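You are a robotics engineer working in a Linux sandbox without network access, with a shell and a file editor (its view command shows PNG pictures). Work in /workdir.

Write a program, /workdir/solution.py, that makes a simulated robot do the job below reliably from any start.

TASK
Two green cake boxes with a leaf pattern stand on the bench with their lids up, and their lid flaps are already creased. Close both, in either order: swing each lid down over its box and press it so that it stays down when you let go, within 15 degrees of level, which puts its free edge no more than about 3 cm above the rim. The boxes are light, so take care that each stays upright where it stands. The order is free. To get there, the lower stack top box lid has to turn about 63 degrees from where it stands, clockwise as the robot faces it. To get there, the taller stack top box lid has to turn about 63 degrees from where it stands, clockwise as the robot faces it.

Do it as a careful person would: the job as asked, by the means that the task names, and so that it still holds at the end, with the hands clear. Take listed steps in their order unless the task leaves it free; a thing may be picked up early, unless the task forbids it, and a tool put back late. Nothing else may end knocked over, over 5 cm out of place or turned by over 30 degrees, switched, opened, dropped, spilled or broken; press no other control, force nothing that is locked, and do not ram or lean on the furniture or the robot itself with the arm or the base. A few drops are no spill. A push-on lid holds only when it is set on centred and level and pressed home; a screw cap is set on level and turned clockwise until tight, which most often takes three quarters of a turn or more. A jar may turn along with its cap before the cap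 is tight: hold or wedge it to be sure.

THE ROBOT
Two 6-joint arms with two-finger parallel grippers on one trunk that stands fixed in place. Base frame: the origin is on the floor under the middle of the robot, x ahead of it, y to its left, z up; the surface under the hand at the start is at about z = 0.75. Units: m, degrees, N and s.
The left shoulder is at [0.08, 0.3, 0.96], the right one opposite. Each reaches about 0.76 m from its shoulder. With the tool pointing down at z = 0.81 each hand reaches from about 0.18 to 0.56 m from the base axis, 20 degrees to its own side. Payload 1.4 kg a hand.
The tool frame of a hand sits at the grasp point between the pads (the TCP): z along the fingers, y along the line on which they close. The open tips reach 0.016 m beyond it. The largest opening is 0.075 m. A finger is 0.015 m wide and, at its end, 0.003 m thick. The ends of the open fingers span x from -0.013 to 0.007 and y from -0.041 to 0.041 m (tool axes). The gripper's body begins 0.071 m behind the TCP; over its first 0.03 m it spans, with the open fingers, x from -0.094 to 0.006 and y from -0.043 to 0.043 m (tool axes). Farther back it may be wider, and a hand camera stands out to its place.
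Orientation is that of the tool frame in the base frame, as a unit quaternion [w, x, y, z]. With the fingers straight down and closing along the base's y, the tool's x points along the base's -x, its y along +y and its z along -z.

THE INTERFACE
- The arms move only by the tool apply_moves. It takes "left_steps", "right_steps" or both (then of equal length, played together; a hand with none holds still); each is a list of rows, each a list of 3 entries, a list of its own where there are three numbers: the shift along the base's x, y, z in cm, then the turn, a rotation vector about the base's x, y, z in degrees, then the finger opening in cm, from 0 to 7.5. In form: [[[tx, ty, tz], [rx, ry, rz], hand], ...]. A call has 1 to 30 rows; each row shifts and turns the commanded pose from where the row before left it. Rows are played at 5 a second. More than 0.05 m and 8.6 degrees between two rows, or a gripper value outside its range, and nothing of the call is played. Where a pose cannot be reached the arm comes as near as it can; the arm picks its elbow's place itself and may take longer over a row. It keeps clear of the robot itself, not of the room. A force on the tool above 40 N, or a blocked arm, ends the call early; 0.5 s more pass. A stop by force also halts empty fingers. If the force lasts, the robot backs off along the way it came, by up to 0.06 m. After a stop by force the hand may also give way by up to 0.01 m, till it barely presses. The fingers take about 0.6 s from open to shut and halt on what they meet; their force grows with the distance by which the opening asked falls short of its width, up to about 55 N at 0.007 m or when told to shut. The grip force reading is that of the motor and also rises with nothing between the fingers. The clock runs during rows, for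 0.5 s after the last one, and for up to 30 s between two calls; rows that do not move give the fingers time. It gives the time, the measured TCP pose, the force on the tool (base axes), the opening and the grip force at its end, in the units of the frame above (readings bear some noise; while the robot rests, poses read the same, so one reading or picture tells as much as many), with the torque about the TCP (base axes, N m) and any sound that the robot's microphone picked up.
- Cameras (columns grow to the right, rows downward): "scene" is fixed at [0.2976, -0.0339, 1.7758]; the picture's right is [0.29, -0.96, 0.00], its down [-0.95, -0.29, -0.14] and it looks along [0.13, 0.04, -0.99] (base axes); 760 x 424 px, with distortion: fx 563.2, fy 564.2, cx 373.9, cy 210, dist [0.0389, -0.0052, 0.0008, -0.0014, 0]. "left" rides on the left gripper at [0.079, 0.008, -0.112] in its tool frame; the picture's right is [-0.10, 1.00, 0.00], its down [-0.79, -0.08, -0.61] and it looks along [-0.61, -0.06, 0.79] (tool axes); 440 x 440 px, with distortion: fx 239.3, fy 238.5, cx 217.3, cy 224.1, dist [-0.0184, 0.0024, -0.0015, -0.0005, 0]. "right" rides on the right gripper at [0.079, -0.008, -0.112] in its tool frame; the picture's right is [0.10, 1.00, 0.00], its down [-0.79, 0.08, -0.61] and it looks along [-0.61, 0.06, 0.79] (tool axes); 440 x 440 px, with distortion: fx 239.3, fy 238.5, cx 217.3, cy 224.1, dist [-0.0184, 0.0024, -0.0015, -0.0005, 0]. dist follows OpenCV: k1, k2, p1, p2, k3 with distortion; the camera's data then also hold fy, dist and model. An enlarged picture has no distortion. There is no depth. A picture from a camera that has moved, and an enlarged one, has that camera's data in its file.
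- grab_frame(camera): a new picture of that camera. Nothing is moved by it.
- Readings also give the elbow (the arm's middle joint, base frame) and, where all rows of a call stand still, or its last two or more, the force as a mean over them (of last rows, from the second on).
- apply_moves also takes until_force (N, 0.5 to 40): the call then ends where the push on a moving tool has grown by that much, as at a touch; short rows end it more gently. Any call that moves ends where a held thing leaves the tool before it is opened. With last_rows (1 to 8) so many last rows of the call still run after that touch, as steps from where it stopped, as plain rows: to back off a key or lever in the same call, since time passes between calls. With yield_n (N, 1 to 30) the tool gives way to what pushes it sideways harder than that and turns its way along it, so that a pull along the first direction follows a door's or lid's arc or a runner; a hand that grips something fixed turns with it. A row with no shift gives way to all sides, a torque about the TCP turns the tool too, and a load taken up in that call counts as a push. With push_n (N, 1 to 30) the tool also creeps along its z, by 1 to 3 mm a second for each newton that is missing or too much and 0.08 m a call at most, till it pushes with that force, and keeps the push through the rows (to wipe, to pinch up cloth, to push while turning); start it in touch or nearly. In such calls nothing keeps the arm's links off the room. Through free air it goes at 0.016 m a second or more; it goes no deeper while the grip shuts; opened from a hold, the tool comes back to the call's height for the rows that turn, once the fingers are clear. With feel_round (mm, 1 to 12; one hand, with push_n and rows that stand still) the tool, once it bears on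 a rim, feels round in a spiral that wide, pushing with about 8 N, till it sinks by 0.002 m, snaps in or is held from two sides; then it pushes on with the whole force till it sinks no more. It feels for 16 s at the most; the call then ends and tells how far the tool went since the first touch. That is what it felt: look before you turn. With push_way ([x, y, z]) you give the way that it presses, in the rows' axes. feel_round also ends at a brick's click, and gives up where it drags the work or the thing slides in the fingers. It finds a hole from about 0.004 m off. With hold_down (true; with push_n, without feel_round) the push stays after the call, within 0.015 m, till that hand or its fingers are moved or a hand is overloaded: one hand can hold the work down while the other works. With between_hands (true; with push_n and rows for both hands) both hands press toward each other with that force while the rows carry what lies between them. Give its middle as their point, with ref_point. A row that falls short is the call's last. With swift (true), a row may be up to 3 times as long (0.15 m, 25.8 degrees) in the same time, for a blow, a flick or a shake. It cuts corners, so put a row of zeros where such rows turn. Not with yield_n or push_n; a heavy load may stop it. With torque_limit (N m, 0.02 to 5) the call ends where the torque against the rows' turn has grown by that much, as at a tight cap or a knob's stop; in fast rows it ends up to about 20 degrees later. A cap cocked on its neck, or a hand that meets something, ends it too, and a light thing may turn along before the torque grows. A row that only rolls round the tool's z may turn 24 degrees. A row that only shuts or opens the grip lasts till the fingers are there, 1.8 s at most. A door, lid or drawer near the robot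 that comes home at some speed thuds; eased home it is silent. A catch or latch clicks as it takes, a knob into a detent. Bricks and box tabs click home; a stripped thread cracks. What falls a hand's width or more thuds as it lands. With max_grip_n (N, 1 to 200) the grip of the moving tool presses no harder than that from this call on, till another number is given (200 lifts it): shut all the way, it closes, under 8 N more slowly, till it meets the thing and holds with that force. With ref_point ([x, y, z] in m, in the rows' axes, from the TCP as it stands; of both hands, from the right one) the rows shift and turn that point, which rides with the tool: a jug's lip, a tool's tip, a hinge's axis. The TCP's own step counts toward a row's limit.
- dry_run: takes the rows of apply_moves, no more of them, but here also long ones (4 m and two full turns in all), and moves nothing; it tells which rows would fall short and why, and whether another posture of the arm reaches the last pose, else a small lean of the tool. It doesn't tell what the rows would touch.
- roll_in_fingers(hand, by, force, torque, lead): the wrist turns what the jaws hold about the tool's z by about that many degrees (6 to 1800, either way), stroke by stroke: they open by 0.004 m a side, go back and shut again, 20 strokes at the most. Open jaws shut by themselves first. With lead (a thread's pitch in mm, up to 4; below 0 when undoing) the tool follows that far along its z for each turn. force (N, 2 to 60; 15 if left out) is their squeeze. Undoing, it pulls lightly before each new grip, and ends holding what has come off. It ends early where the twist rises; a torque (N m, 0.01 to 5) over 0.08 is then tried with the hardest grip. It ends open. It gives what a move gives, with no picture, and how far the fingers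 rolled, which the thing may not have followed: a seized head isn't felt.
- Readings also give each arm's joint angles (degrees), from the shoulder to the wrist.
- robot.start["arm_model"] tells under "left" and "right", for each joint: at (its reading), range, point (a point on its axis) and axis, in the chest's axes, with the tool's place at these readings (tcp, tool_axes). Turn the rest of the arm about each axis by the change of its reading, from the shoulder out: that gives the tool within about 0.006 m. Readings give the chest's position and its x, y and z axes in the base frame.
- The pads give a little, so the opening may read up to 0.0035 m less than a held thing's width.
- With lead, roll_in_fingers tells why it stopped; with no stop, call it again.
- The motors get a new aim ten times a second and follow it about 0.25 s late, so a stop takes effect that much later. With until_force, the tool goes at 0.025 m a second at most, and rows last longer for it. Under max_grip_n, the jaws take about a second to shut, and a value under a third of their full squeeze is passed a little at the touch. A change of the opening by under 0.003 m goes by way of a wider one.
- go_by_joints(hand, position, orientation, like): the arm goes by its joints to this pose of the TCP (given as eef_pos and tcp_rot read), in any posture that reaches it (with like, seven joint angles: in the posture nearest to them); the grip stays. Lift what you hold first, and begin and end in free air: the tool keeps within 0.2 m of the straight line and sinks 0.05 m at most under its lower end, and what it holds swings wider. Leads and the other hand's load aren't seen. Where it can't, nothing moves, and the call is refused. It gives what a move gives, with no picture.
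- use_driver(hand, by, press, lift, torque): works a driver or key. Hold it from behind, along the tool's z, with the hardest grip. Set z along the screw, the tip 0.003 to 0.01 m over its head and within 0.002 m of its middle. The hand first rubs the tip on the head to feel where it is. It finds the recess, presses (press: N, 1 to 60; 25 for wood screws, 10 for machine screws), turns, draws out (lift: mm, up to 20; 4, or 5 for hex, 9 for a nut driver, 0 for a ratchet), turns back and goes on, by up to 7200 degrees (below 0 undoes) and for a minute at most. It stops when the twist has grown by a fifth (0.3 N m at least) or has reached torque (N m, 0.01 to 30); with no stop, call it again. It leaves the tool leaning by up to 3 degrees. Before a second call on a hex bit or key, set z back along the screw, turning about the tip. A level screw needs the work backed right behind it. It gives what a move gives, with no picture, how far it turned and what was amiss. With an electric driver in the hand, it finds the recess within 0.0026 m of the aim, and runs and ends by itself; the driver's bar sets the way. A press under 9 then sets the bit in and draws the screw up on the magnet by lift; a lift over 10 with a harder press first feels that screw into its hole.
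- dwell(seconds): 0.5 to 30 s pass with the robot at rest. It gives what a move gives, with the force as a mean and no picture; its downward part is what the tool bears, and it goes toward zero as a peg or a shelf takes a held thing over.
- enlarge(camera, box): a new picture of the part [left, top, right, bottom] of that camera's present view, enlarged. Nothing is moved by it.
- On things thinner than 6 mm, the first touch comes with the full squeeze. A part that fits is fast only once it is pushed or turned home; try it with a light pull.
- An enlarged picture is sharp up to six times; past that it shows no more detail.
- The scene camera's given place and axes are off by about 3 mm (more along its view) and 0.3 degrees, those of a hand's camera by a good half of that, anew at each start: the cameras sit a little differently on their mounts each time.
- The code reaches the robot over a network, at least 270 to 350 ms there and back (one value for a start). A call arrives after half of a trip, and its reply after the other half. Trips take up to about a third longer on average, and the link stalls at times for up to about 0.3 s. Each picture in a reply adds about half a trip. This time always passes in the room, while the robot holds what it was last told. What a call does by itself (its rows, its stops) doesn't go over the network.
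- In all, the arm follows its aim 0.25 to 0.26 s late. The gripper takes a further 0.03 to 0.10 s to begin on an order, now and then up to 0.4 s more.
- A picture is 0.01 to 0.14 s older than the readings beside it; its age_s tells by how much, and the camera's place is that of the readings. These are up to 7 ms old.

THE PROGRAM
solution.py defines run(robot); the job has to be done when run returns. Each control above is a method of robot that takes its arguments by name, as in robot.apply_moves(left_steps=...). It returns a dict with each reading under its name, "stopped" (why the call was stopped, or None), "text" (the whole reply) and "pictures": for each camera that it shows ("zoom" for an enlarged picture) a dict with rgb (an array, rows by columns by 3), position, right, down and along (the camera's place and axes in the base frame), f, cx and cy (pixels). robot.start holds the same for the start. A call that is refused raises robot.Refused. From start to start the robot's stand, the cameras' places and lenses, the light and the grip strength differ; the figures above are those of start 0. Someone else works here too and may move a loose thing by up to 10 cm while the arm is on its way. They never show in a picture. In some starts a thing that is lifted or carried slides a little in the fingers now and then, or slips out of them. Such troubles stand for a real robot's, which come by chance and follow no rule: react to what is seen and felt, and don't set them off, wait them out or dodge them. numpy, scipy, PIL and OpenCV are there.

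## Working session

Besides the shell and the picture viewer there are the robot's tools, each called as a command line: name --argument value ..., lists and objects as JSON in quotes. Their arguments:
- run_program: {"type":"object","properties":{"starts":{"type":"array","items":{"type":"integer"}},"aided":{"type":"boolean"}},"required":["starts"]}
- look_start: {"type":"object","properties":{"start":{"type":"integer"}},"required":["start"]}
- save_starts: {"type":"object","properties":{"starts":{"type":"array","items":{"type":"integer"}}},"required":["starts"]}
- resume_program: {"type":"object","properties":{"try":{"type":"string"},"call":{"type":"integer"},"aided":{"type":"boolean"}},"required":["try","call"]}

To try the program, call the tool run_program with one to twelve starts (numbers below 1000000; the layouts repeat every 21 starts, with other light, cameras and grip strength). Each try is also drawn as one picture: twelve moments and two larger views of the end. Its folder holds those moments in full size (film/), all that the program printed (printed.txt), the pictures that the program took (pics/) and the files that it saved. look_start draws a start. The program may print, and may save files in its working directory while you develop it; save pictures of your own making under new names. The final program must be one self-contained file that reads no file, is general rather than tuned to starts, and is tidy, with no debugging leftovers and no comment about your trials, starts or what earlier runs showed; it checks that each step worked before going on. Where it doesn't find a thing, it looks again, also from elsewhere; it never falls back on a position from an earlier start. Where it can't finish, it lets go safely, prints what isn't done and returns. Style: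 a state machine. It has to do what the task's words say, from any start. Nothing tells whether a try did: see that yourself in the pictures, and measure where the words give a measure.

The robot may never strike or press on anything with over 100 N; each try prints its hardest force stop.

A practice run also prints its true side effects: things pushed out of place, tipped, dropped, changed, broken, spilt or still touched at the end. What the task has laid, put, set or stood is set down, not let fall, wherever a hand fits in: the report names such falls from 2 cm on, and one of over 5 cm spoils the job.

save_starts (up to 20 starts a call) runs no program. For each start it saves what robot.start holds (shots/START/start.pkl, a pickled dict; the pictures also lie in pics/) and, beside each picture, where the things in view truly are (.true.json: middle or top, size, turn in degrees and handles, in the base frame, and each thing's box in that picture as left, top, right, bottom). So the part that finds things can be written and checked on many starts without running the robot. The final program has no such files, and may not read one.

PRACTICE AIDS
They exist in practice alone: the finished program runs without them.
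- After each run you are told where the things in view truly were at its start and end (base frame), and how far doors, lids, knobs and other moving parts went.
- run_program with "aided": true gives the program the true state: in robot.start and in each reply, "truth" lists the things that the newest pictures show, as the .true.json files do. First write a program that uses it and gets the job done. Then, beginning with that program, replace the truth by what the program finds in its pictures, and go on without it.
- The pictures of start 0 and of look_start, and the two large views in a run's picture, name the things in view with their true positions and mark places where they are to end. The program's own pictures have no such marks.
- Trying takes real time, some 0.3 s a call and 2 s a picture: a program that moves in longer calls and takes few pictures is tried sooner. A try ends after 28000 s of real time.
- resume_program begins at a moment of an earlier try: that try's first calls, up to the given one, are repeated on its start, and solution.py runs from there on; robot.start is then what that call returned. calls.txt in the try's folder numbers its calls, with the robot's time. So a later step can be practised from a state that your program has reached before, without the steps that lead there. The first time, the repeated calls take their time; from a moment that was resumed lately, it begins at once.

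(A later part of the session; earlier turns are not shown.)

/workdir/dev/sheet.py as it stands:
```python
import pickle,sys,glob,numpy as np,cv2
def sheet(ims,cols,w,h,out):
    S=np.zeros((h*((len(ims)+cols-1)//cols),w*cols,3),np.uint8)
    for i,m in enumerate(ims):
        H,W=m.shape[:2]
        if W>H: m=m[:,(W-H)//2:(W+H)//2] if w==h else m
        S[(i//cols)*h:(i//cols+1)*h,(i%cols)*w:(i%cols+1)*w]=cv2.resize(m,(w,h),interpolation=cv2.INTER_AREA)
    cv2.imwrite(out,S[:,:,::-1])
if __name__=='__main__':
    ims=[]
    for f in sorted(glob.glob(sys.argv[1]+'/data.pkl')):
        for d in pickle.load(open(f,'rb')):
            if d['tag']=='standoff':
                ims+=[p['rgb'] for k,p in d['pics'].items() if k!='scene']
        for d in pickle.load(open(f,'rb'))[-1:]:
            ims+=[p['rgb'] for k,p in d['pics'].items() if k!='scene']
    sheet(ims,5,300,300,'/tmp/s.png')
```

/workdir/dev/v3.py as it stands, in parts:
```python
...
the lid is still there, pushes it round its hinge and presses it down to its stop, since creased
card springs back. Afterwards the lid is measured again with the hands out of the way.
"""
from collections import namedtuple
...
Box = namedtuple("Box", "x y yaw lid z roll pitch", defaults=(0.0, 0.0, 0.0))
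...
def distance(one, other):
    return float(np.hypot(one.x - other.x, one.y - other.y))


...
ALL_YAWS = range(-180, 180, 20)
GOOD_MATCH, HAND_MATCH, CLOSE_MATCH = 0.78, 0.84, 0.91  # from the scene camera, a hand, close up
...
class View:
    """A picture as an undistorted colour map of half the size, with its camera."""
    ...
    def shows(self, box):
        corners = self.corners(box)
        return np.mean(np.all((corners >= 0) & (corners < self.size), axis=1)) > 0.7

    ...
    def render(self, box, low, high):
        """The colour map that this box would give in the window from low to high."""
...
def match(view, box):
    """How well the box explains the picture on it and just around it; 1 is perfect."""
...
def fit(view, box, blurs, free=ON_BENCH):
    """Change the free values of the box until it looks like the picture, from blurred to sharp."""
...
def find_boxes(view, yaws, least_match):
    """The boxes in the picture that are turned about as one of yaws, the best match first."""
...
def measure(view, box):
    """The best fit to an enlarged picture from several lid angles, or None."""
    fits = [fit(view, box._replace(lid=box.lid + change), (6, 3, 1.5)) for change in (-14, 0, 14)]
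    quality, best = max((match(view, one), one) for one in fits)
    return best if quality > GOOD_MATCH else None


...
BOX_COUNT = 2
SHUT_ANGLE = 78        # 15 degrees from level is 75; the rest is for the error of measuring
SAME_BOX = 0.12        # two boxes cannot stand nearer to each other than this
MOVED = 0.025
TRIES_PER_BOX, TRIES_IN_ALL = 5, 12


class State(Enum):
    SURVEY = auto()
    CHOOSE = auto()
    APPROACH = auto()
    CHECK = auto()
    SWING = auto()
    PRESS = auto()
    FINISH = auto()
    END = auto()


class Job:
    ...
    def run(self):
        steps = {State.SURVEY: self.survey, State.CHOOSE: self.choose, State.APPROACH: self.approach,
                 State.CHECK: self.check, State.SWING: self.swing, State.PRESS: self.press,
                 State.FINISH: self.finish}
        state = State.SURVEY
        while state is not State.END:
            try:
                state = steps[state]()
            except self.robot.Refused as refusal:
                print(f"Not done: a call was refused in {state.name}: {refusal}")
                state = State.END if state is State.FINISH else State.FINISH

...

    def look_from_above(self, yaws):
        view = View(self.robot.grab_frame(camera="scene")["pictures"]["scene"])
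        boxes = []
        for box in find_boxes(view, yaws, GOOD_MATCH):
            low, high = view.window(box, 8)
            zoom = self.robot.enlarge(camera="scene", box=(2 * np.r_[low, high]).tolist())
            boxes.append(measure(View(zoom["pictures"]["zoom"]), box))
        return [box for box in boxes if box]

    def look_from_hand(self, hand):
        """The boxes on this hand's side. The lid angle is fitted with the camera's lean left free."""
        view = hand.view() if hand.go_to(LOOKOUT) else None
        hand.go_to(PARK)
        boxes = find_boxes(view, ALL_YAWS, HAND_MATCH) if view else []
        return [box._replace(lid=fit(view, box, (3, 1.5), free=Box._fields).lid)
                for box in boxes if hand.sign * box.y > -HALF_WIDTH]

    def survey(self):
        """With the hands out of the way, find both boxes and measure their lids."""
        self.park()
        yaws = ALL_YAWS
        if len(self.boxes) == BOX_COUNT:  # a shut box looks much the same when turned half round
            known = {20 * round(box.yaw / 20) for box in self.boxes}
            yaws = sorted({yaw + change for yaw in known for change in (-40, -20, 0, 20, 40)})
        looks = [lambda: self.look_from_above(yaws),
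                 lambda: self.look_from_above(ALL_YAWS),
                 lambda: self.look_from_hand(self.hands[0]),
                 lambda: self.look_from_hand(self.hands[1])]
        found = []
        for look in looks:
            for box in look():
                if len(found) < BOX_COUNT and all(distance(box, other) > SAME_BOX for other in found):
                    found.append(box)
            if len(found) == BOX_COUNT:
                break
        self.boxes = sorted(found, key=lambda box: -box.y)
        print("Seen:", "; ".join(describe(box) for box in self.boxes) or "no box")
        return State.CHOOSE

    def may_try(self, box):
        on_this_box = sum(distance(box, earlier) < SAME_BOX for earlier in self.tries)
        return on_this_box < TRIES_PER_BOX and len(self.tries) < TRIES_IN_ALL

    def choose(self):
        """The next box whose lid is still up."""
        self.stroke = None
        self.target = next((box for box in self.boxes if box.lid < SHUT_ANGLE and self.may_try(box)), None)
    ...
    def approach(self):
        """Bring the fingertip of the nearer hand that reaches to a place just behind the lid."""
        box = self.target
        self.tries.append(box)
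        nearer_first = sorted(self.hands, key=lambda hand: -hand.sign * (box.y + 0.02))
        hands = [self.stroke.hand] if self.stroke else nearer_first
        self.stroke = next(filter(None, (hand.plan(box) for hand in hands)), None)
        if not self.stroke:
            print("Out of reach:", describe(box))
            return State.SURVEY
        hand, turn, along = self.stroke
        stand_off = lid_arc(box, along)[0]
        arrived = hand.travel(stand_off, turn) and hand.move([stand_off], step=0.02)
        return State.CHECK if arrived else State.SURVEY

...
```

```bash
cd /workdir && cat > dev/t7.py <<'EOF'
import os; os.environ['OMP_NUM_THREADS']='1'; os.environ['OPENBLAS_NUM_THREADS']='1'
import sys,pickle,json,numpy as np
sys.path.insert(0,'/workdir/dev')
import cv2; cv2.setNumThreads(1)
import v3 as S
from multiprocessing import Pool
from sheet import sheet
starts=list(range(5000,5020))+list(range(600100,600120))
def work(s):
    st=pickle.load(open(f'shots/{s}/start.pkl','rb')); v=S.View(st['pictures']['scene'])
    T=[t for t in json.load(open(f'shots/{s}/pics/000_scene.true.json'))['things'] if t['name'].endswith('top box lid')]
    T=[(t['pivot'][0],t['pivot'][1]-0.062) for t in T]
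    out=[]
    for b in S.find_boxes(v,S.ALL_YAWS,0.6):
        t=min(T,key=lambda t:np.hypot(t[0]-b.x,t[1]-b.y)); e=np.hypot(t[0]-b.x,t[1]-b.y)
        out.append(f"[{e*1e3:.0f}mm {b.yaw:.0f} {b.lid:.0f} q{S.match(v,b):.2f}]" if e<.03 else f"[FALSE q{S.match(v,b):.2f}]")
    return s,len(T),' '.join(out)
with Pool(2) as p:
    for r in p.map(work,starts): print(*r)
sheet([pickle.load(open(f'shots/{s}/start.pkl','rb'))['pictures']['scene']['rgb'] for s in starts],5,266,148,'/tmp/s.png')
EOF
time python dev/t7.py
```

```text
5000 2 [5mm -0 28 q0.95] [2mm -0 26 q0.92]
5001 2 [9mm -1 27 q0.94] [13mm -1 25 q0.88]
5002 2 [3mm -1 28 q0.97] [5mm -1 26 q0.92] [FALSE q0.76]
5003 2 [5mm -0 27 q0.98] [6mm -1 27 q0.97]
5004 2 [4mm -1 27 q0.97] [2mm -0 28 q0.96] [FALSE q0.67]
5005 2 [5mm -0 27 q0.97] [5mm -1 28 q0.96] [FALSE q0.61]
5006 2 [5mm -0 28 q0.96] [8mm -1 26 q0.92]
5007 2 [2mm -1 27 q0.98] [4mm -1 26 q0.93]
5008 2 [3mm -0 27 q0.99] [8mm 0 26 q0.95]
5009 2 [4mm -1 28 q0.98] [2mm -1 26 q0.93] [FALSE q0.65]
5010 2 [3mm -0 27 q0.97] [3mm 0 26 q0.93]
5011 2 [2mm -0 27 q0.98] [4mm -0 26 q0.94] [FALSE q0.74]
5012 2 [7mm -0 27 q0.98] [9mm -1 26 q0.93] [FALSE q0.68]
5013 2 [4mm -1 27 q0.98] [2mm 0 26 q0.94] [FALSE q0.73]
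5014 2 [5mm 0 27 q0.97] [5mm -1 26 q0.93] [FALSE q0.68]
5015 2 [6mm -1 27 q0.98] [8mm -0 26 q0.94]
5016 2 [3mm -1 27 q0.97] [3mm -1 26 q0.94]
5017 2 [1mm -1 27 q0.97] [2mm -0 27 q0.96]
5018 2 [3mm -1 27 q0.96] [3mm -0 27 q0.95]
5019 2 [4mm -0 28 q0.97] [3mm -1 27 q0.95]
600100 2 [4mm -1 28 q0.98] [5mm -1 28 q0.96] [FALSE q0.61]
600101 2 [4mm -1 27 q0.98] [4mm -0 27 q0.97]
600102 2 [4mm -1 28 q0.95] [4mm -1 27 q0.94]
600103 2 [7mm -1 27 q0.98] [7mm -1 27 q0.96]
600104 2 [5mm 0 27 q0.98] [5mm 0 28 q0.98]
600105 2 [1mm -0 27 q0.98] [2mm -1 28 q0.97]
600106 2 [4mm -0 27 q0.93] [5mm 0 28 q0.91]
600107 2 [3mm -0 27 q0.98] [7mm -1 26 q0.96]
600108 2 [3mm 0 27 q0.98] [4mm 1 27 q0.98]
600109 2 [6mm -1 27 q0.97] [6mm -0 28 q0.96] [FALSE q0.62]
600110 2 [5mm -1 28 q0.98] [5mm -0 28 q0.97] [FALSE q0.62]
600111 2 [8mm 0 28 q0.99] [6mm -0 28 q0.98]
600112 2 [4mm -1 27 q0.96] [3mm 0 27 q0.94]
600113 2 [4mm 0 27 q0.96] [6mm -0 28 q0.96]
600114 2 [10mm -0 28 q0.98] [9mm -1 26 q0.94]
600115 2 [7mm -0 27 q0.96] [4mm -1 28 q0.95] [FALSE q0.64]
600116 2 [5mm -1 28 q0.98] [5mm -0 26 q0.94]
600117 2 [9mm -1 28 q0.98] [8mm -1 27 q0.97]
600118 2 [5mm -0 27 q0.97] [9mm -1 26 q0.93]
600119 2 [5mm -0 28 q0.97] [8mm -1 26 q0.93]
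real	1m46.529s
user	3m14.626s
sys	0m0.967s
```

View /tmp/s.png

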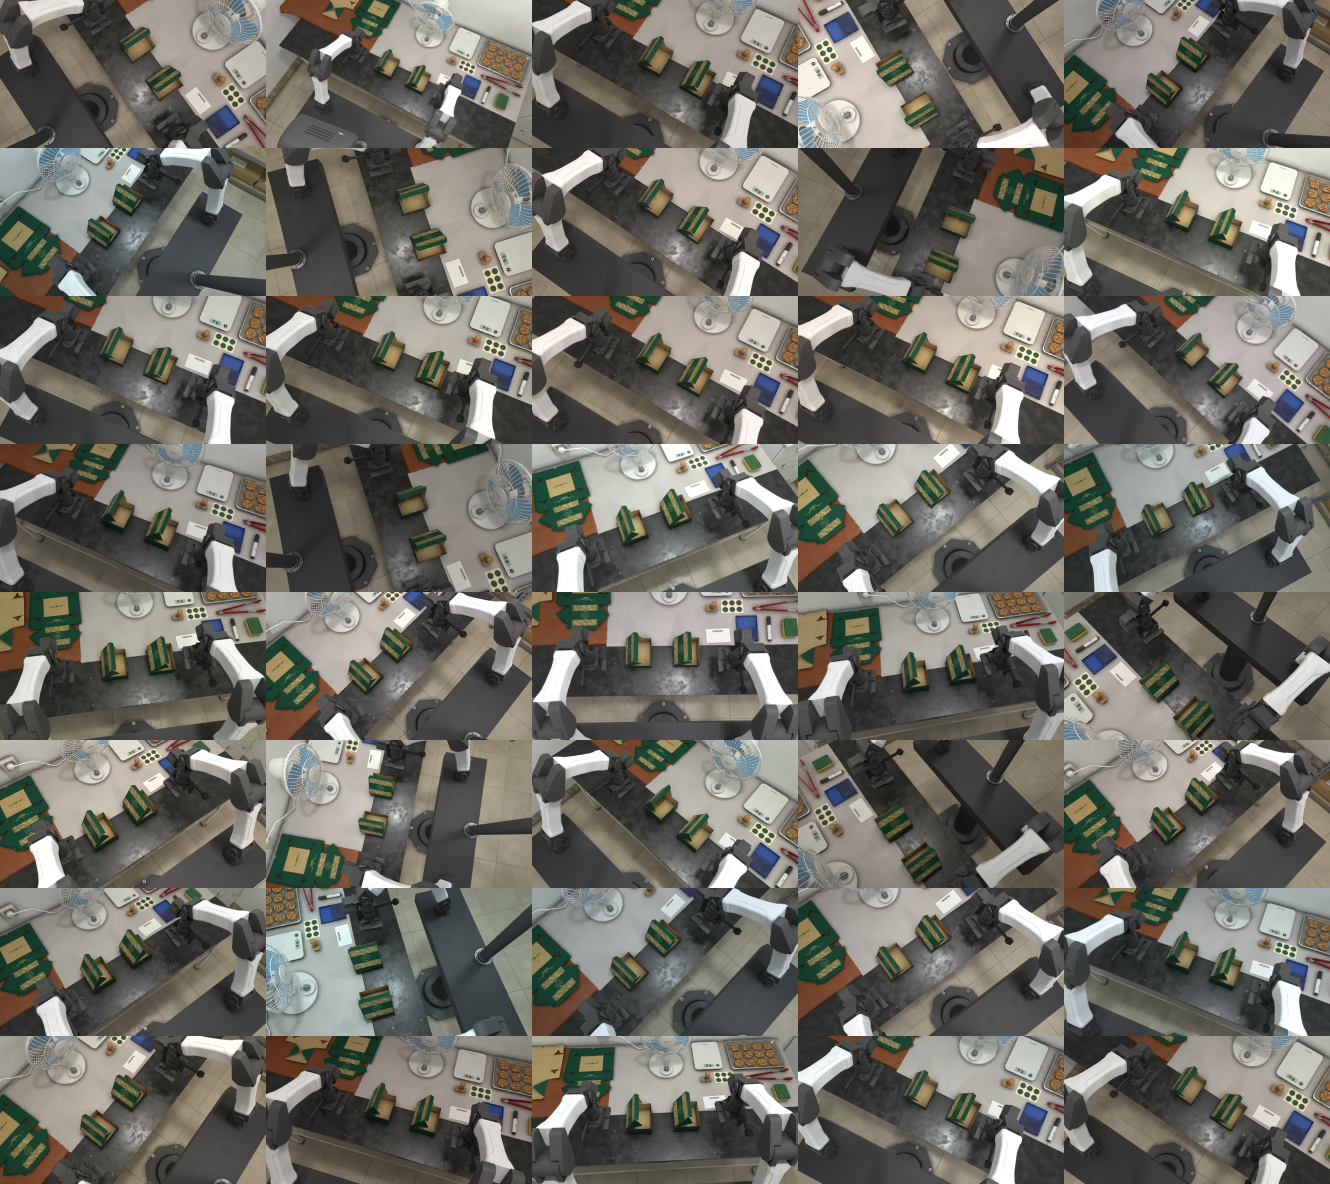

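run_program --starts '[5001,5008,600108,600111]'

```text
start 5001: the program ran to its end; ended at 66 s after 35 calls; force stops 0; side effects: none; picture: runs/015_start5001/film.png
truly, at the start (base frame, m): lower stack top box lid middle [0.5, 0.154, 0.871], turned to 27.4 degrees (shut 90.0, open -25.0); taller stack top box lid middle [0.5, -0.086, 0.871], turned to 27.4 degrees (shut 90.0, open -25.0); lower stack top box left dust flap middle [0.434, 0.134, 0.861], turned to 94.9 degrees (shut 89.0, open 0.0); taller stack top box left dust flap middle [0.434, -0.106, 0.861], turned to 94.9 degrees (shut 89.0, open 0.0); taller stack top box tuck flap middle [0.5, -0.123, 0.919], turned to 95.3 degrees (shut 82.0, open 0.0); lower stack top box tuck flap middle [0.5, 0.117, 0.919], turned to 95.3 degrees (shut 82.0, open 0.0); cake box middle [0.5, 0.119, 0.784], turned 0.0 degrees; cake box middle [0.5, -0.121, 0.784], turned 0.0 degrees; lower stack top box right dust flap middle [0.566, 0.134, 0.861], turned to 94.9 degrees (shut 89.0, open 0.0); order card middle [0.6, -0.3, 0.75], turned -88.0 degrees; taller stack top box right dust flap middle [0.566, -0.106, 0.861], turned to 94.9 degrees (shut 89.0, open 0.0); ink pad middle [0.599, -0.455, 0.757], turned -90.0 degrees; top green box blank tuck flap middle [0.648, 0.413, 0.758], turned to -0.1 degrees (shut 90.0, open 0.0); green box blank tuck flap middle [0.645, 0.42, 0.754], turned to 0.0 degrees (shut 90.0, open 0.0); green box blank tuck flap middle [0.651, 0.426, 0.756], turned to -0.0 degrees (shut 90.0, open 0.0); green box blank tuck flap middle [0.652, 0.446, 0.752], turned to 0.0 degrees (shut 90.0, open 0.0)
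truly, at the end (base frame, m): lower stack top box lid middle [0.497, 0.123, 0.825], turned to 83.3 degrees (shut 90.0, open -25.0); taller stack top box lid middle [0.5, -0.119, 0.825], turned to 83.3 degrees (shut 90.0, open -25.0); taller stack top box tuck flap middle [0.5, -0.179, 0.822], turned to 95.1 degrees (shut 82.0, open 0.0); lower stack top box left dust flap middle [0.431, 0.121, 0.803], turned to 95.1 degrees (shut 89.0, open 0.0); taller stack top box left dust flap middle [0.434, -0.121, 0.803], turned to 95.2 degrees (shut 89.0, open 0.0); ink pad middle [0.599, -0.455, 0.757], turned -90.0 degrees; order card middle [0.6, -0.3, 0.75], turned -88.0 degrees; cake box middle [0.497, 0.121, 0.784], turned 0.0 degrees; cake box middle [0.5, -0.121, 0.784], turned 0.0 degrees; lower stack top box tuck flap middle [0.497, 0.063, 0.822], turned to 95.1 degrees (shut 82.0, open 0.0); lower stack top box right dust flap middle [0.563, 0.12, 0.803], turned to 95.1 degrees (shut 89.0, open 0.0); top green box blank tuck flap middle [0.648, 0.413, 0.758], turned to -0.1 degrees (shut 90.0, open 0.0); green box blank tuck flap middle [0.645, 0.42, 0.754], turned to 0.0 degrees (shut 90.0, open 0.0); green box blank tuck flap middle [0.648, 0.413, 0.757], turned to -0.1 degrees (shut 90.0, open 0.0); taller stack top box right dust flap middle [0.566, -0.121, 0.803], turned to 95.3 degrees (shut 89.0, open 0.0); green box blank tuck flap middle [0.646, 0.421, 0.753], turned to 0.0 degrees (shut 90.0, open 0.0)
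truly, parts that move: lower stack top box lid turns from 90 (shut) to -25 (open) degrees: 27.4 at the start, 27.4 to 95.7 on the way, 83.3 at the end; taller stack top box lid turns from 90 (shut) to -25 (open) degrees: 27.4 at the start, 27.4 to 95.7 on the way, 83.3 at the end; lower stack top box left dust flap turns from 89 (shut) to 0 (open) degrees: 94.9 at the start, 94.9 to 95.1 on the way, 95.1 at the end; taller stack top box left dust flap turns from 89 (shut) to 0 (open) degrees: 94.9 at the start, 94.9 to 95.5 on the way, 95.2 at the end; taller stack top box tuck flap turns from 82 (shut) to 0 (open) degrees: 95.3 at the start, 95.1 to 95.3 on the way, 95.1 at the end; lower stack top box tuck flap turns from 82 (shut) to 0 (open) degrees: 95.3 at the start, 95.1 to 95.3 on the way, 95.1 at the end; lower stack top box right dust flap turns from 89 (shut) to 0 (open) degrees: 94.9 at the start, 94.9 to 95.1 on the way, 95.1 at the end; taller stack top box right dust flap turns from 89 (shut) to 0 (open) degrees: 94.9 at the start, 94.9 to 95.5 on the way, 95.3 at the end
Seen: box at (0.494, 0.110), turned 0 degrees, lid 63.2 degrees above level; box at (0.493, -0.128), turned 0 degrees, lid 62.8 degrees above level
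Seen: box at (0.490, 0.113), turned 0 degrees, lid 9.0 degrees above level; box at (0.493, -0.128), turned 0 degrees, lid 62.9 degrees above level
Seen: box at (0.491, 0.113), turned 0 degrees, lid 8.2 degrees above level; box at (0.493, -0.128), turned 0 degrees, lid 7.4 degrees above level
Shut: box at (0.491, 0.113), turned 0 degrees, lid 8.2 degrees above level
Shut: box at (0.493, -0.128), turned 0 degrees, lid 7.4 degrees above level

start 5008: the program ran to its end; ended at 68 s after 36 calls; force stops 0; side effects: none; picture: runs/015_start5008/film.png
truly, at the start (base frame, m): lower stack top box lid middle [0.5, 0.104, 0.871], turned to 27.4 degrees (shut 90.0, open -25.0); taller stack top box lid middle [0.5, -0.136, 0.871], turned to 27.4 degrees (shut 90.0, open -25.0); taller stack top box left dust flap middle [0.434, -0.156, 0.861], turned to 94.9 degrees (shut 89.0, open 0.0); taller stack top box tuck flap middle [0.5, -0.173, 0.919], turned to 95.3 degrees (shut 82.0, open 0.0); cake box middle [0.5, -0.171, 0.784], turned 0.0 degrees; lower stack top box left dust flap middle [0.434, 0.084, 0.861], turned to 94.9 degrees (shut 89.0, open 0.0); taller stack top box right dust flap middle [0.566, -0.156, 0.861], turned to 94.9 degrees (shut 89.0, open 0.0); order card middle [0.6, -0.35, 0.75], turned -88.0 degrees; lower stack top box tuck flap middle [0.5, 0.067, 0.919], turned to 95.3 degrees (shut 82.0, open 0.0); cake box middle [0.5, 0.069, 0.784], turned 0.0 degrees; lower stack top box right dust flap middle [0.566, 0.084, 0.861], turned to 94.9 degrees (shut 89.0, open 0.0); top green box blank tuck flap middle [0.648, 0.363, 0.758], turned to -0.1 degrees (shut 90.0, open 0.0); green box blank tuck flap middle [0.645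, 0.37, 0.754], turned to 0.0 degrees (shut 90.0, open 0.0); green box blank tuck flap middle [0.648, 0.363, 0.757], turned to -0.1 degrees (shut 90.0, open 0.0); green box blank tuck flap middle [0.646, 0.371, 0.753], turned to 0.0 degrees (shut 90.0, open 0.0); green box blank tuck flap middle [0.651, 0.376, 0.756], turned to -0.0 degrees (shut 90.0, open 0.0)
truly, at the end (base frame, m): lower stack top box lid middle [0.497, 0.074, 0.825], turned to 83.4 degrees (shut 90.0, open -25.0); taller stack top box lid middle [0.499, -0.168, 0.825], turned to 83.2 degrees (shut 90.0, open -25.0); taller stack top box tuck flap middle [0.499, -0.229, 0.822], turned to 95.1 degrees (shut 82.0, open 0.0); taller stack top box left dust flap middle [0.433, -0.17, 0.803], turned to 95.1 degrees (shut 89.0, open 0.0); cake box middle [0.499, -0.171, 0.784], turned -1.0 degrees; order card middle [0.6, -0.35, 0.75], turned -88.0 degrees; lower stack top box left dust flap middle [0.431, 0.072, 0.803], turned to 95.3 degrees (shut 89.0, open 0.0); taller stack top box right dust flap middle [0.565, -0.172, 0.803], turned to 95.1 degrees (shut 89.0, open 0.0); ink pad middle [0.599, -0.505, 0.757], turned -90.0 degrees; green box blank tuck flap middle [0.645, 0.37, 0.754], turned to 0.0 degrees (shut 90.0, open 0.0); top green box blank tuck flap middle [0.648, 0.363, 0.758], turned to -0.1 degrees (shut 90.0, open 0.0); green box blank tuck flap middle [0.648, 0.363, 0.757], turned to -0.1 degrees (shut 90.0, open 0.0); green box blank tuck flap middle [0.646, 0.371, 0.753], turned to 0.0 degrees (shut 90.0, open 0.0); green box blank tuck flap middle [0.651, 0.376, 0.756], turned to -0.0 degrees (shut 90.0, open 0.0); green box blank tuck flap middle [0.652, 0.396, 0.752], turned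 to 0.0 degrees (shut 90.0, open 0.0); cake box middle [0.497, 0.071, 0.784], turned 0.0 degrees
truly, parts that move: lower stack top box lid turns from 90 (shut) to -25 (open) degrees: 27.4 at the start, 27.4 to 95.8 on the way, 83.4 at the end; taller stack top box lid turns from 90 (shut) to -25 (open) degrees: 27.4 at the start, 27.4 to 95.7 on the way, 83.2 at the end; taller stack top box left dust flap turns from 89 (shut) to 0 (open) degrees: 94.9 at the start, 94.9 to 95.1 on the way, 95.1 at the end; taller stack top box tuck flap turns from 82 (shut) to 0 (open) degrees: 95.3 at the start, 95.1 to 95.3 on the way, 95.1 at the end; lower stack top box left dust flap turns from 89 (shut) to 0 (open) degrees: 94.9 at the start, 94.9 to 95.5 on the way, 95.3 at the end; taller stack top box right dust flap turns from 89 (shut) to 0 (open) degrees: 94.9 at the start, 94.9 to 95.1 on the way, 95.1 at the end; lower stack top box tuck flap turns from 82 (shut) to 0 (open) degrees: 95.3 at the start, 95.1 to 95.3 on the way, 95.1 at the end; lower stack top box right dust flap turns from 89 (shut) to 0 (open) degrees: 94.9 at the start, 94.9 to 95.5 on the way, 95.3 at the end
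Seen: box at (0.501, 0.063), turned 0 degrees, lid 63.0 degrees above level; box at (0.501, -0.175), turned 0 degrees, lid 62.8 degrees above level
Seen: box at (0.499, 0.067), turned -1 degrees, lid 8.0 degrees above level; box at (0.501, -0.175), turned 0 degrees, lid 62.7 degrees above level
Seen: box at (0.498, 0.067), turned 0 degrees, lid 7.8 degrees above level; box at (0.500, -0.175), turned -1 degrees, lid 8.8 degrees above level
Shut: box at (0.498, 0.067), turned 0 degrees, lid 7.8 degrees above level
Shut: box at (0.500, -0.175), turned -1 degrees, lid 8.8 degrees above level

start 600108: the program ran to its end; ended at 85 s after 48 calls; force stops 0; side effects: none; picture: runs/015_start600108/film.png
truly, at the start (base frame, m): lower stack top box lid middle [0.5, 0.154, 0.871], turned to 27.4 degrees (shut 90.0, open -25.0); taller stack top box lid middle [0.5, -0.086, 0.871], turned to 27.4 degrees (shut 90.0, open -25.0); lower stack top box left dust flap middle [0.434, 0.134, 0.861], turned to 94.9 degrees (shut 89.0, open 0.0); taller stack top box left dust flap middle [0.434, -0.106, 0.861], turned to 94.9 degrees (shut 89.0, open 0.0); taller stack top box tuck flap middle [0.5, -0.123, 0.919], turned to 95.3 degrees (shut 82.0, open 0.0); lower stack top box tuck flap middle [0.5, 0.117, 0.919], turned to 95.3 degrees (shut 82.0, open 0.0); cake box middle [0.5, -0.121, 0.784], turned 0.0 degrees; cake box middle [0.5, 0.119, 0.784], turned 0.0 degrees; order card middle [0.6, -0.3, 0.75], turned -88.0 degrees; lower stack top box right dust flap middle [0.566, 0.134, 0.861], turned to 94.9 degrees (shut 89.0, open 0.0); taller stack top box right dust flap middle [0.566, -0.106, 0.861], turned to 94.9 degrees (shut 89.0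, open 0.0); ink pad middle [0.599, -0.455, 0.757], turned -90.0 degrees; top green box blank tuck flap middle [0.648, 0.413, 0.758], turned to -0.1 degrees (shut 90.0, open 0.0); green box blank tuck flap middle [0.645, 0.42, 0.754], turned to 0.0 degrees (shut 90.0, open 0.0); ink pad lid middle [0.671, -0.455, 0.752], turned to 180.0 degrees (shut 0.0, open 180.0); top green box blank left dust flap middle [0.72, 0.325, 0.758], turned to 0.0 degrees (shut 90.0, open 0.0)
truly, at the end (base frame, m): lower stack top box lid middle [0.498, 0.124, 0.825], turned to 83.3 degrees (shut 90.0, open -25.0); taller stack top box lid middle [0.499, -0.12, 0.825], turned to 83.3 degrees (shut 90.0, open -25.0); taller stack top box tuck flap middle [0.499, -0.18, 0.822], turned to 95.1 degrees (shut 82.0, open 0.0); taller stack top box left dust flap middle [0.433, -0.121, 0.803], turned to 95.2 degrees (shut 89.0, open 0.0); lower stack top box left dust flap middle [0.432, 0.123, 0.803], turned to 95.2 degrees (shut 89.0, open 0.0); ink pad middle [0.599, -0.455, 0.757], turned -90.0 degrees; order card middle [0.6, -0.3, 0.75], turned -88.0 degrees; cake box middle [0.499, -0.122, 0.784], turned 0.0 degrees; cake box middle [0.498, 0.122, 0.784], turned -1.0 degrees; taller stack top box right dust flap middle [0.565, -0.123, 0.803], turned to 95.3 degrees (shut 89.0, open 0.0); top green box blank tuck flap middle [0.648, 0.413, 0.758], turned to -0.1 degrees (shut 90.0, open 0.0); green box blank tuck flap middle [0.645, 0.42, 0.754], turned to 0.0 degrees (shut 90.0, open 0.0); green box blank tuck flap middle [0.648, 0.413, 0.757], turned to -0.1 degrees (shut 90.0, open 0.0); lower stack top box tuck flap middle [0.497, 0.064, 0.822], turned to 95.1 degrees (shut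 82.0, open 0.0); lower stack top box right dust flap middle [0.564, 0.12, 0.803], turned to 95.2 degrees (shut 89.0, open 0.0); ink pad lid middle [0.671, -0.455, 0.752], turned to 180.0 degrees (shut 0.0, open 180.0)
truly, parts that move: lower stack top box lid turns from 90 (shut) to -25 (open) degrees: 27.4 at the start, 27.4 to 95.7 on the way, 83.3 at the end; taller stack top box lid turns from 90 (shut) to -25 (open) degrees: 27.4 at the start, 27.4 to 95.7 on the way, 83.3 at the end; lower stack top box left dust flap turns from 89 (shut) to 0 (open) degrees: 94.9 at the start, 94.9 to 95.2 on the way, 95.2 at the end; taller stack top box left dust flap turns from 89 (shut) to 0 (open) degrees: 94.9 at the start, 94.9 to 95.4 on the way, 95.2 at the end; taller stack top box tuck flap turns from 82 (shut) to 0 (open) degrees: 95.3 at the start, 95.1 to 95.3 on the way, 95.1 at the end; lower stack top box tuck flap turns from 82 (shut) to 0 (open) degrees: 95.3 at the start, 95.1 to 95.3 on the way, 95.1 at the end; lower stack top box right dust flap turns from 89 (shut) to 0 (open) degrees: 94.9 at the start, 94.9 to 95.2 on the way, 95.2 at the end; taller stack top box right dust flap turns from 89 (shut) to 0 (open) degrees: 94.9 at the start, 94.9 to 95.4 on the way, 95.3 at the end
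Seen: box at (0.500, 0.116), turned 0 degrees, lid 62.7 degrees above level; box at (0.501, -0.122), turned 0 degrees, lid 62.9 degrees above level
Seen: box at (0.499, 0.117), turned 0 degrees, lid 13.8 degrees above level; box at (0.501, -0.122), turned 0 degrees, lid 62.8 degrees above level
Seen: box at (0.499, 0.118), turned -1 degrees, lid 11.9 degrees above level; box at (0.501, -0.122), turned 0 degrees, lid 62.9 degrees above level
Seen: box at (0.499, 0.118), turned -1 degrees, lid 11.8 degrees above level; box at (0.501, -0.123), turned 0 degrees, lid 7.1 degrees above level
Shut: box at (0.499, 0.118), turned -1 degrees, lid 11.8 degrees above level
Shut: box at (0.501, -0.123), turned 0 degrees, lid 7.1 degrees above level

start 600111: the program ran to its end; ended at 65 s after 35 calls; force stops 0; side effects: none; picture: runs/015_start600111/film.png
truly, at the start (base frame, m): lower stack top box lid middle [0.5, 0.104, 0.871], turned to 27.4 degrees (shut 90.0, open -25.0); taller stack top box lid middle [0.5, -0.136, 0.871], turned to 27.4 degrees (shut 90.0, open -25.0); taller stack top box left dust flap middle [0.434, -0.156, 0.861], turned to 94.9 degrees (shut 89.0, open 0.0); taller stack top box tuck flap middle [0.5, -0.173, 0.919], turned to 95.3 degrees (shut 82.0, open 0.0); cake box middle [0.5, -0.171, 0.784], turned 0.0 degrees; lower stack top box left dust flap middle [0.434, 0.084, 0.861], turned to 94.9 degrees (shut 89.0, open 0.0); taller stack top box right dust flap middle [0.566, -0.156, 0.861], turned to 94.9 degrees (shut 89.0, open 0.0); order card middle [0.6, -0.35, 0.75], turned -88.0 degrees; lower stack top box tuck flap middle [0.5, 0.067, 0.919], turned to 95.3 degrees (shut 82.0, open 0.0); cake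 box middle [0.5, 0.069, 0.784], turned 0.0 degrees; lower stack top box right dust flap middle [0.566, 0.084, 0.861], turned to 94.9 degrees (shut 89.0, open 0.0); top green box blank tuck flap middle [0.648, 0.363, 0.758], turned to -0.1 degrees (shut 90.0, open 0.0); green box blank tuck flap middle [0.645, 0.37, 0.754], turned to 0.0 degrees (shut 90.0, open 0.0); green box blank tuck flap middle [0.648, 0.363, 0.757], turned to -0.1 degrees (shut 90.0, open 0.0); green box blank tuck flap middle [0.646, 0.371, 0.753], turned to 0.0 degrees (shut 90.0, open 0.0); ink pad middle [0.599, -0.505, 0.757], turned -90.0 degrees
truly, at the end (base frame, m): lower stack top box lid middle [0.498, 0.073, 0.825], turned to 83.3 degrees (shut 90.0, open -25.0); taller stack top box lid middle [0.5, -0.169, 0.825], turned to 83.4 degrees (shut 90.0, open -25.0); taller stack top box tuck flap middle [0.5, -0.229, 0.822], turned to 95.1 degrees (shut 82.0, open 0.0); taller stack top box left dust flap middle [0.434, -0.17, 0.803], turned to 95.2 degrees (shut 89.0, open 0.0); cake box middle [0.5, -0.171, 0.784], turned -1.0 degrees; order card middle [0.6, -0.35, 0.75], turned -88.0 degrees; taller stack top box right dust flap middle [0.566, -0.172, 0.803], turned to 95.3 degrees (shut 89.0, open 0.0); lower stack top box left dust flap middle [0.432, 0.071, 0.803], turned to 95.1 degrees (shut 89.0, open 0.0); ink pad middle [0.599, -0.505, 0.757], turned -90.0 degrees; green box blank tuck flap middle [0.645, 0.37, 0.754], turned to 0.0 degrees (shut 90.0, open 0.0); top green box blank tuck flap middle [0.648, 0.363, 0.758], turned to -0.1 degrees (shut 90.0, open 0.0); green box blank tuck flap middle [0.648, 0.363, 0.757], turned to -0.1 degrees (shut 90.0, open 0.0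); green box blank tuck flap middle [0.646, 0.371, 0.753], turned to 0.0 degrees (shut 90.0, open 0.0); green box blank tuck flap middle [0.651, 0.376, 0.756], turned to -0.0 degrees (shut 90.0, open 0.0); cake box middle [0.498, 0.071, 0.784], turned 0.0 degrees; lower stack top box right dust flap middle [0.564, 0.07, 0.803], turned to 95.1 degrees (shut 89.0, open 0.0)
truly, parts that move: lower stack top box lid turns from 90 (shut) to -25 (open) degrees: 27.4 at the start, 27.4 to 95.7 on the way, 83.3 at the end; taller stack top box lid turns from 90 (shut) to -25 (open) degrees: 27.4 at the start, 27.4 to 95.8 on the way, 83.4 at the end; taller stack top box left dust flap turns from 89 (shut) to 0 (open) degrees: 94.9 at the start, 94.9 to 95.7 on the way, 95.2 at the end; taller stack top box tuck flap turns from 82 (shut) to 0 (open) degrees: 95.3 at the start, 95.1 to 95.3 on the way, 95.1 at the end; lower stack top box left dust flap turns from 89 (shut) to 0 (open) degrees: 94.9 at the start, 94.9 to 95.1 on the way, 95.1 at the end; taller stack top box right dust flap turns from 89 (shut) to 0 (open) degrees: 94.9 at the start, 94.9 to 95.7 on the way, 95.3 at the end; lower stack top box tuck flap turns from 82 (shut) to 0 (open) degrees: 95.3 at the start, 95.1 to 95.3 on the way, 95.1 at the end; lower stack top box right dust flap turns from 89 (shut) to 0 (open) degrees: 94.9 at the start, 94.9 to 95.1 on the way, 95.1 at the end
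Seen: box at (0.498, 0.075), turned 0 degrees, lid 62.2 degrees above level; box at (0.498, -0.162), turned 0 degrees, lid 62.2 degrees above level
Seen: box at (0.496, 0.076), turned -1 degrees, lid 9.7 degrees above level; box at (0.498, -0.162), turned 0 degrees, lid 62.2 degrees above level
Seen: box at (0.496, 0.077), turned 0 degrees, lid 10.2 degrees above level; box at (0.498, -0.163), turned -1 degrees, lid 6.4 degrees above level
Shut: box at (0.496, 0.077), turned 0 degrees, lid 10.2 degrees above level
Shut: box at (0.498, -0.163), turned -1 degrees, lid 6.4 degrees above level
```

```bash
cd /workdir && ls runs/015_start600108/pics | grep -v json && cat > dev/t8.py <<'EOF'
import sys,json,glob,numpy as np,cv2
sys.path.insert(0,'/workdir/dev')
import v3 as S
def load(f):
    d=json.load(open(f[:-4]+'.json')); d['rgb']=cv2.imread(f)[:,:,::-1].copy(); return d
fs=sorted(glob.glob('runs/015_start600108/pics/*zoom*.png')); ims=[]
for f in fs[2:4]:
    p=load(f); v=S.View(p); print(f,p['rgb'].shape,p['position'])
    for y in (0.118,-0.122):
        b=S.Box(0.5,y,0,83)
        if not v.shows(b): continue
        m=S.measure(v,b); print(m,S.match(v,m))
        for lid in (70,74,78,83,88,92):
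            r=S.fit(v,m._replace(lid=lid),(3,1.5),free=('x','y','yaw')); print(lid,round(S.match(v,r),4),end='; ')
        print()
        lo,hi=np.array([0,0]),v.size
        def show(c): return (np.dstack([c[...,1],c[...,0],0*c[...,0]])*255).astype(np.uint8)
        ims+=[p['rgb'],show(v.colours),show(v.render(m,lo,hi))]
from sheet import sheet
sheet([cv2.resize(i,(360,360)) for i in ims],3,360,360,'/tmp/s.png')
EOF
python dev/t8.py
```

```text
000_left.png
000_right.png
000_scene.png
006_scene.png
007_zoom.png
008_zoom.png
014_left.png
024_scene.png
025_zoom.png
026_zoom.png
031_left.png
040_scene.png
041_zoom.png
042_zoom.png
047_right.png
057_scene.png
058_zoom.png
059_zoom.png
runs/015_start600108/pics/025_zoom.png (422, 760, 3) [0.5403, 0.2298, 1.7273]Traceback (most recent call last):
  File "/workdir/dev/t8.py", line 12, in <module>
    m=S.measure(v,b); print(m,S.match(v,m))
                              ~~~~~~~^^^^^
  File "/workdir/dev/v3.py", line 153, in match
    low, high = view.window(box, 12)
                ~~~~~~~~~~~^^^^^^^^^
  File "/workdir/dev/v3.py", line 132, in window
    corners = self.corners(box)
  File "/workdir/dev/v3.py", line 125, in corners
    return self.project(box_faces(box)[0]).reshape(-1, 2)
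                        ~~~~~~~~~^^^^^
  File "/workdir/dev/v3.py", line 65, in box_faces
    faces = np.concatenate([lid_to_box(box.lid, flaps), tray, lid_to_box(box.lid, top)])
                                       ^^^^^^^
AttributeError: 'NoneType' object has no attribute 'lid'
```

View /tmp/s.png

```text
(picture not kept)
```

```bash
cd /workdir && sed -i 's/b=S.Box(0.5,y,0,83)/b=S.Box(0.5,y,0,83 if y>0 else 27)/; s/for y in (0.118,-0.122):/for y in (0.118,):/; s#/tmp/s.png#/tmp/z.png#' dev/t8.py && sed -i 's/for f in fs\[2:4\]:/for f in fs[2:6]:/' dev/t8.py && python dev/t8.py
```

```text
runs/015_start600108/pics/025_zoom.png (422, 760, 3) [0.5403, 0.2298, 1.7273]
runs/015_start600108/pics/026_zoom.png (422, 760, 3) [0.5403, 0.2298, 1.7273]
Box(x=0.49872186073265046, y=0.11745158836245535, yaw=-0.38312527118250717, lid=77.34868309926242, z=0.0, roll=0.0, pitch=0.0) 0.972882866859436
70 0.9707; 74 0.972; 78 0.9727; 83 0.9716; 88 0.9685; 92 0.9613; 
runs/015_start600108/pics/041_zoom.png (422, 760, 3) [0.5403, 0.2298, 1.7273]
runs/015_start600108/pics/042_zoom.png (422, 760, 3) [0.5403, 0.2298, 1.7273]
Box(x=0.49878996621258553, y=0.11772987367399036, yaw=-0.8957674602046608, lid=72.88468276709318, z=0.0, roll=0.0, pitch=0.0) 0.9722911715507507
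70 0.9703; 74 0.9725; 78 0.9725; 83 0.9712; 88 0.9687; 92 0.9603; 
```

View /tmp/z.png

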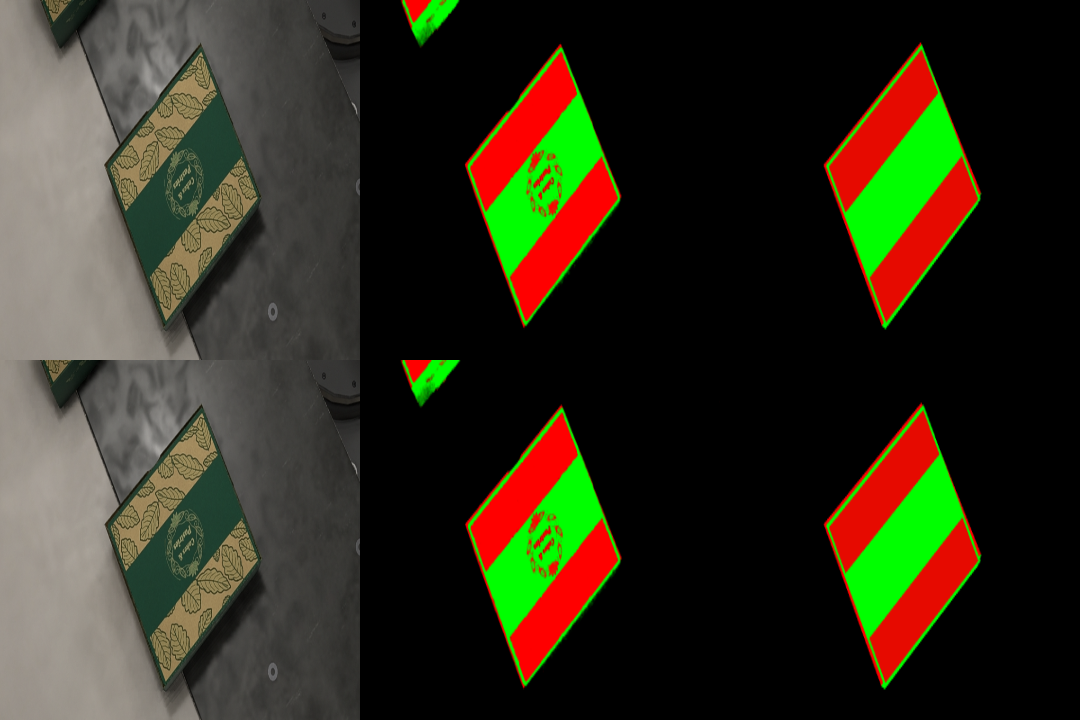

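```bash
cd /workdir && python - <<'EOF'
s = open('dev/v3.py').read()
def rep(a, b):
    global s
    assert s.count(a) == 1, (s.count(a), a)
    s = s.replace(a, b)

rep('''card springs back. Afterwards the lid is measured again with the hands out of the way.
''', '''card springs back. Once it is let go, the lid is measured again, from above and from the front.
''')
rep('''SHUT_ANGLE = 78        # 15 degrees from level is 75; the rest is for the error of measuring
SAME_BOX = 0.12        # two boxes cannot stand nearer to each other than this
MOVED = 0.025
''', '''SHUT_ANGLE = 78   # 15 degrees from level is 75; the rest is for the error of measuring
NEARLY_SHUT = 60
SAME_BOX = 0.12   # two boxes cannot stand nearer to each other than this
MOVED = 0.025     # a box found farther off than this is approached anew
''')
rep('''    SURVEY = auto()
''', '''    SURVEY = auto()
    GAUGE = auto()
''')
rep('''        steps = {State.SURVEY: self.survey, State.CHOOSE: self.choose, State.APPROACH: self.approach,
                 State.CHECK: self.check, State.SWING: self.swing, State.PRESS: self.press,
                 State.FINISH: self.finish}
''', '''        steps = {State.SURVEY: self.survey, State.GAUGE: self.gauge, State.CHOOSE: self.choose,
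                 State.APPROACH: self.approach, State.CHECK: self.check, State.SWING: self.swing,
                 State.PRESS: self.press, State.FINISH: self.finish}
''')
rep('''    def look_from_above(self, yaws):
''', '''    def nearer_first(self, box):
        """The hands, by how near they are to the box's lid."""
        return sorted(self.hands, key=lambda hand: -hand.sign * (box.y + 0.02))

    def look_from_above(self, yaws):
''')
rep('''    def look_from_hand(self, hand):
''', '''    def look_from_hand(self, hand, yaws):
''')
rep('''find_boxes(view, ALL_YAWS, HAND_MATCH) if view''', '''find_boxes(view, yaws, HAND_MATCH) if view''')
rep('''self.look_from_hand(self.hands[0]),''', '''self.look_from_hand(self.hands[0], ALL_YAWS),''')
rep('''self.look_from_hand(self.hands[1])]''', '''self.look_from_hand(self.hands[1], ALL_YAWS)]''')
rep('''        self.boxes = sorted(found, key=lambda box: -box.y)
        print("Seen:"''', '''        self.boxes = sorted(found, key=lambda box: -box.y)
        return State.GAUGE

    def gauge(self):
        """The angle of a nearly level lid hardly shows from above, so measure it from the front."""
        for i, box in enumerate(self.boxes):
            if box.lid > NEARLY_SHUT:
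                for seen in self.look_from_hand(self.nearer_first(box)[0], [box.yaw]):
                    if distance(seen, box) < SAME_BOX:
                        self.boxes[i] = box._replace(lid=seen.lid)
        print("Seen:"''')
rep('''        nearer_first = sorted(self.hands, key=lambda hand: -hand.sign * (box.y + 0.02))
        hands = [self.stroke.hand] if self.stroke else nearer_first
''', '''        hands = [self.stroke.hand] if self.stroke else self.nearer_first(box)
''')
open('dev/v4.py', 'w').write(s)
EOF
awk 'length > 110 {print FILENAME": "FNR": "length}' dev/v4.py; cp dev/v4.py solution.py
cat > dev/t9.py <<'EOF'
import os; os.environ['OMP_NUM_THREADS']='1'; os.environ['OPENBLAS_NUM_THREADS']='1'
import sys,pickle,time,numpy as np
sys.path.insert(0,'/workdir/dev')
import v4 as S
for s in (3,4,8,10,5):
    for d in pickle.load(open(f'runs/011_start{s}/data.pkl','rb')):
        if d['station']==3 and d['tag']=='shut':
            t=time.process_time(); v=S.View(d['pic']); sign=1 if d['side']=='left' else -1
            print(s,d['side'],[(round(b.y,3),round(b.yaw),round(S.fit(v,b,(3,1.5),free=S.Box._fields).lid,1)) for b in S.find_boxes(v,[0.4],S.HAND_MATCH) if sign*b.y>-S.HALF_WIDTH],round(time.process_time()-t,1))
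EOF
python dev/t9.py; sed -n '385,475p' solution.py
```

```text
3 left [(0.109, -2, 83.5)] 1.7
3 right [(-0.122, 4, 83.4)] 1.7
4 left [(0.045, 0, 83.3)] 1.8
4 right [(-0.181, 0, 84.8), (0.055, 0, 80.8)] 2.3
8 left [(0.119, 4, 84.5)] 2.0
8 right [(-0.119, 0, 85.5)] 1.7
10 left [(0.03, 2, 84.0)] 2.0
10 right [(-0.173, -1, 84.1)] 2.2
5 left [(0.122, 0, 84.3)] 1.9
5 right [(-0.124, 3, 84.4)] 1.1

BOX_COUNT = 2
SHUT_ANGLE = 78   # 15 degrees from level is 75; the rest is for the error of measuring
NEARLY_SHUT = 60
SAME_BOX = 0.12   # two boxes cannot stand nearer to each other than this
MOVED = 0.025     # a box found farther off than this is approached anew
TRIES_PER_BOX, TRIES_IN_ALL = 5, 12


class State(Enum):
    SURVEY = auto()
    GAUGE = auto()
    CHOOSE = auto()
    APPROACH = auto()
    CHECK = auto()
    SWING = auto()
    PRESS = auto()
    FINISH = auto()
    END = auto()


class Job:
    """The state machine: the method of each state does its step and returns the next state."""

    def __init__(self, robot):
        self.robot = robot
        self.hands = [Hand(robot, "left"), Hand(robot, "right")]
        self.boxes = []        # as of the last survey
        self.tries = []        # where a box stood at each approach
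        self.target = None
        self.stroke = None
        self.unseen_at = None  # where a hand's camera last failed to find its lid

    def run(self):
        steps = {State.SURVEY: self.survey, State.GAUGE: self.gauge, State.CHOOSE: self.choose,
                 State.APPROACH: self.approach, State.CHECK: self.check, State.SWING: self.swing,
                 State.PRESS: self.press, State.FINISH: self.finish}
        state = State.SURVEY
        while state is not State.END:
            try:
                state = steps[state]()
            except self.robot.Refused as refusal:
                print(f"Not done: a call was refused in {state.name}: {refusal}")
                state = State.END if state is State.FINISH else State.FINISH

    def park(self):
        """Both hands clear of the boxes; a hand that is hindered tries once more."""
        return all([hand.go_to(PARK) or hand.go_to(PARK) for hand in self.hands])

    def nearer_first(self, box):
        """The hands, by how near they are to the box's lid."""
        return sorted(self.hands, key=lambda hand: -hand.sign * (box.y + 0.02))

    def look_from_above(self, yaws):
        view = View(self.robot.grab_frame(camera="scene")["pictures"]["scene"])
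        boxes = []
        for box in find_boxes(view, yaws, GOOD_MATCH):
            low, high = view.window(box, 8)
            zoom = self.robot.enlarge(camera="scene", box=(2 * np.r_[low, high]).tolist())
            boxes.append(measure(View(zoom["pictures"]["zoom"]), box))
        return [box for box in boxes if box]

    def look_from_hand(self, hand, yaws):
        """The boxes on this hand's side. The lid angle is fitted with the camera's lean left free."""
        view = hand.view() if hand.go_to(LOOKOUT) else None
        hand.go_to(PARK)
        boxes = find_boxes(view, yaws, HAND_MATCH) if view else []
        return [box._replace(lid=fit(view, box, (3, 1.5), free=Box._fields).lid)
                for box in boxes if hand.sign * box.y > -HALF_WIDTH]

    def survey(self):
        """With the hands out of the way, find both boxes and measure their lids."""
        self.park()
        yaws = ALL_YAWS
        if len(self.boxes) == BOX_COUNT:  # a shut box looks much the same when turned half round
            known = {20 * round(box.yaw / 20) for box in self.boxes}
            yaws = sorted({yaw + change for yaw in known for change in (-40, -20, 0, 20, 40)})
        looks = [lambda: self.look_from_above(yaws),
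                 lambda: self.look_from_above(ALL_YAWS),
                 lambda: self.look_from_hand(self.hands[0], ALL_YAWS),
                 lambda: self.look_from_hand(self.hands[1], ALL_YAWS)]
        found = []
        for look in looks:
            for box in look():
                if len(found) < BOX_COUNT and all(distance(box, other) > SAME_BOX for other in found):
                    found.append(box)
            if len(found) == BOX_COUNT:
                break
        self.boxes = sorted(found, key=lambda box: -box.y)
        return State.GAUGE
```

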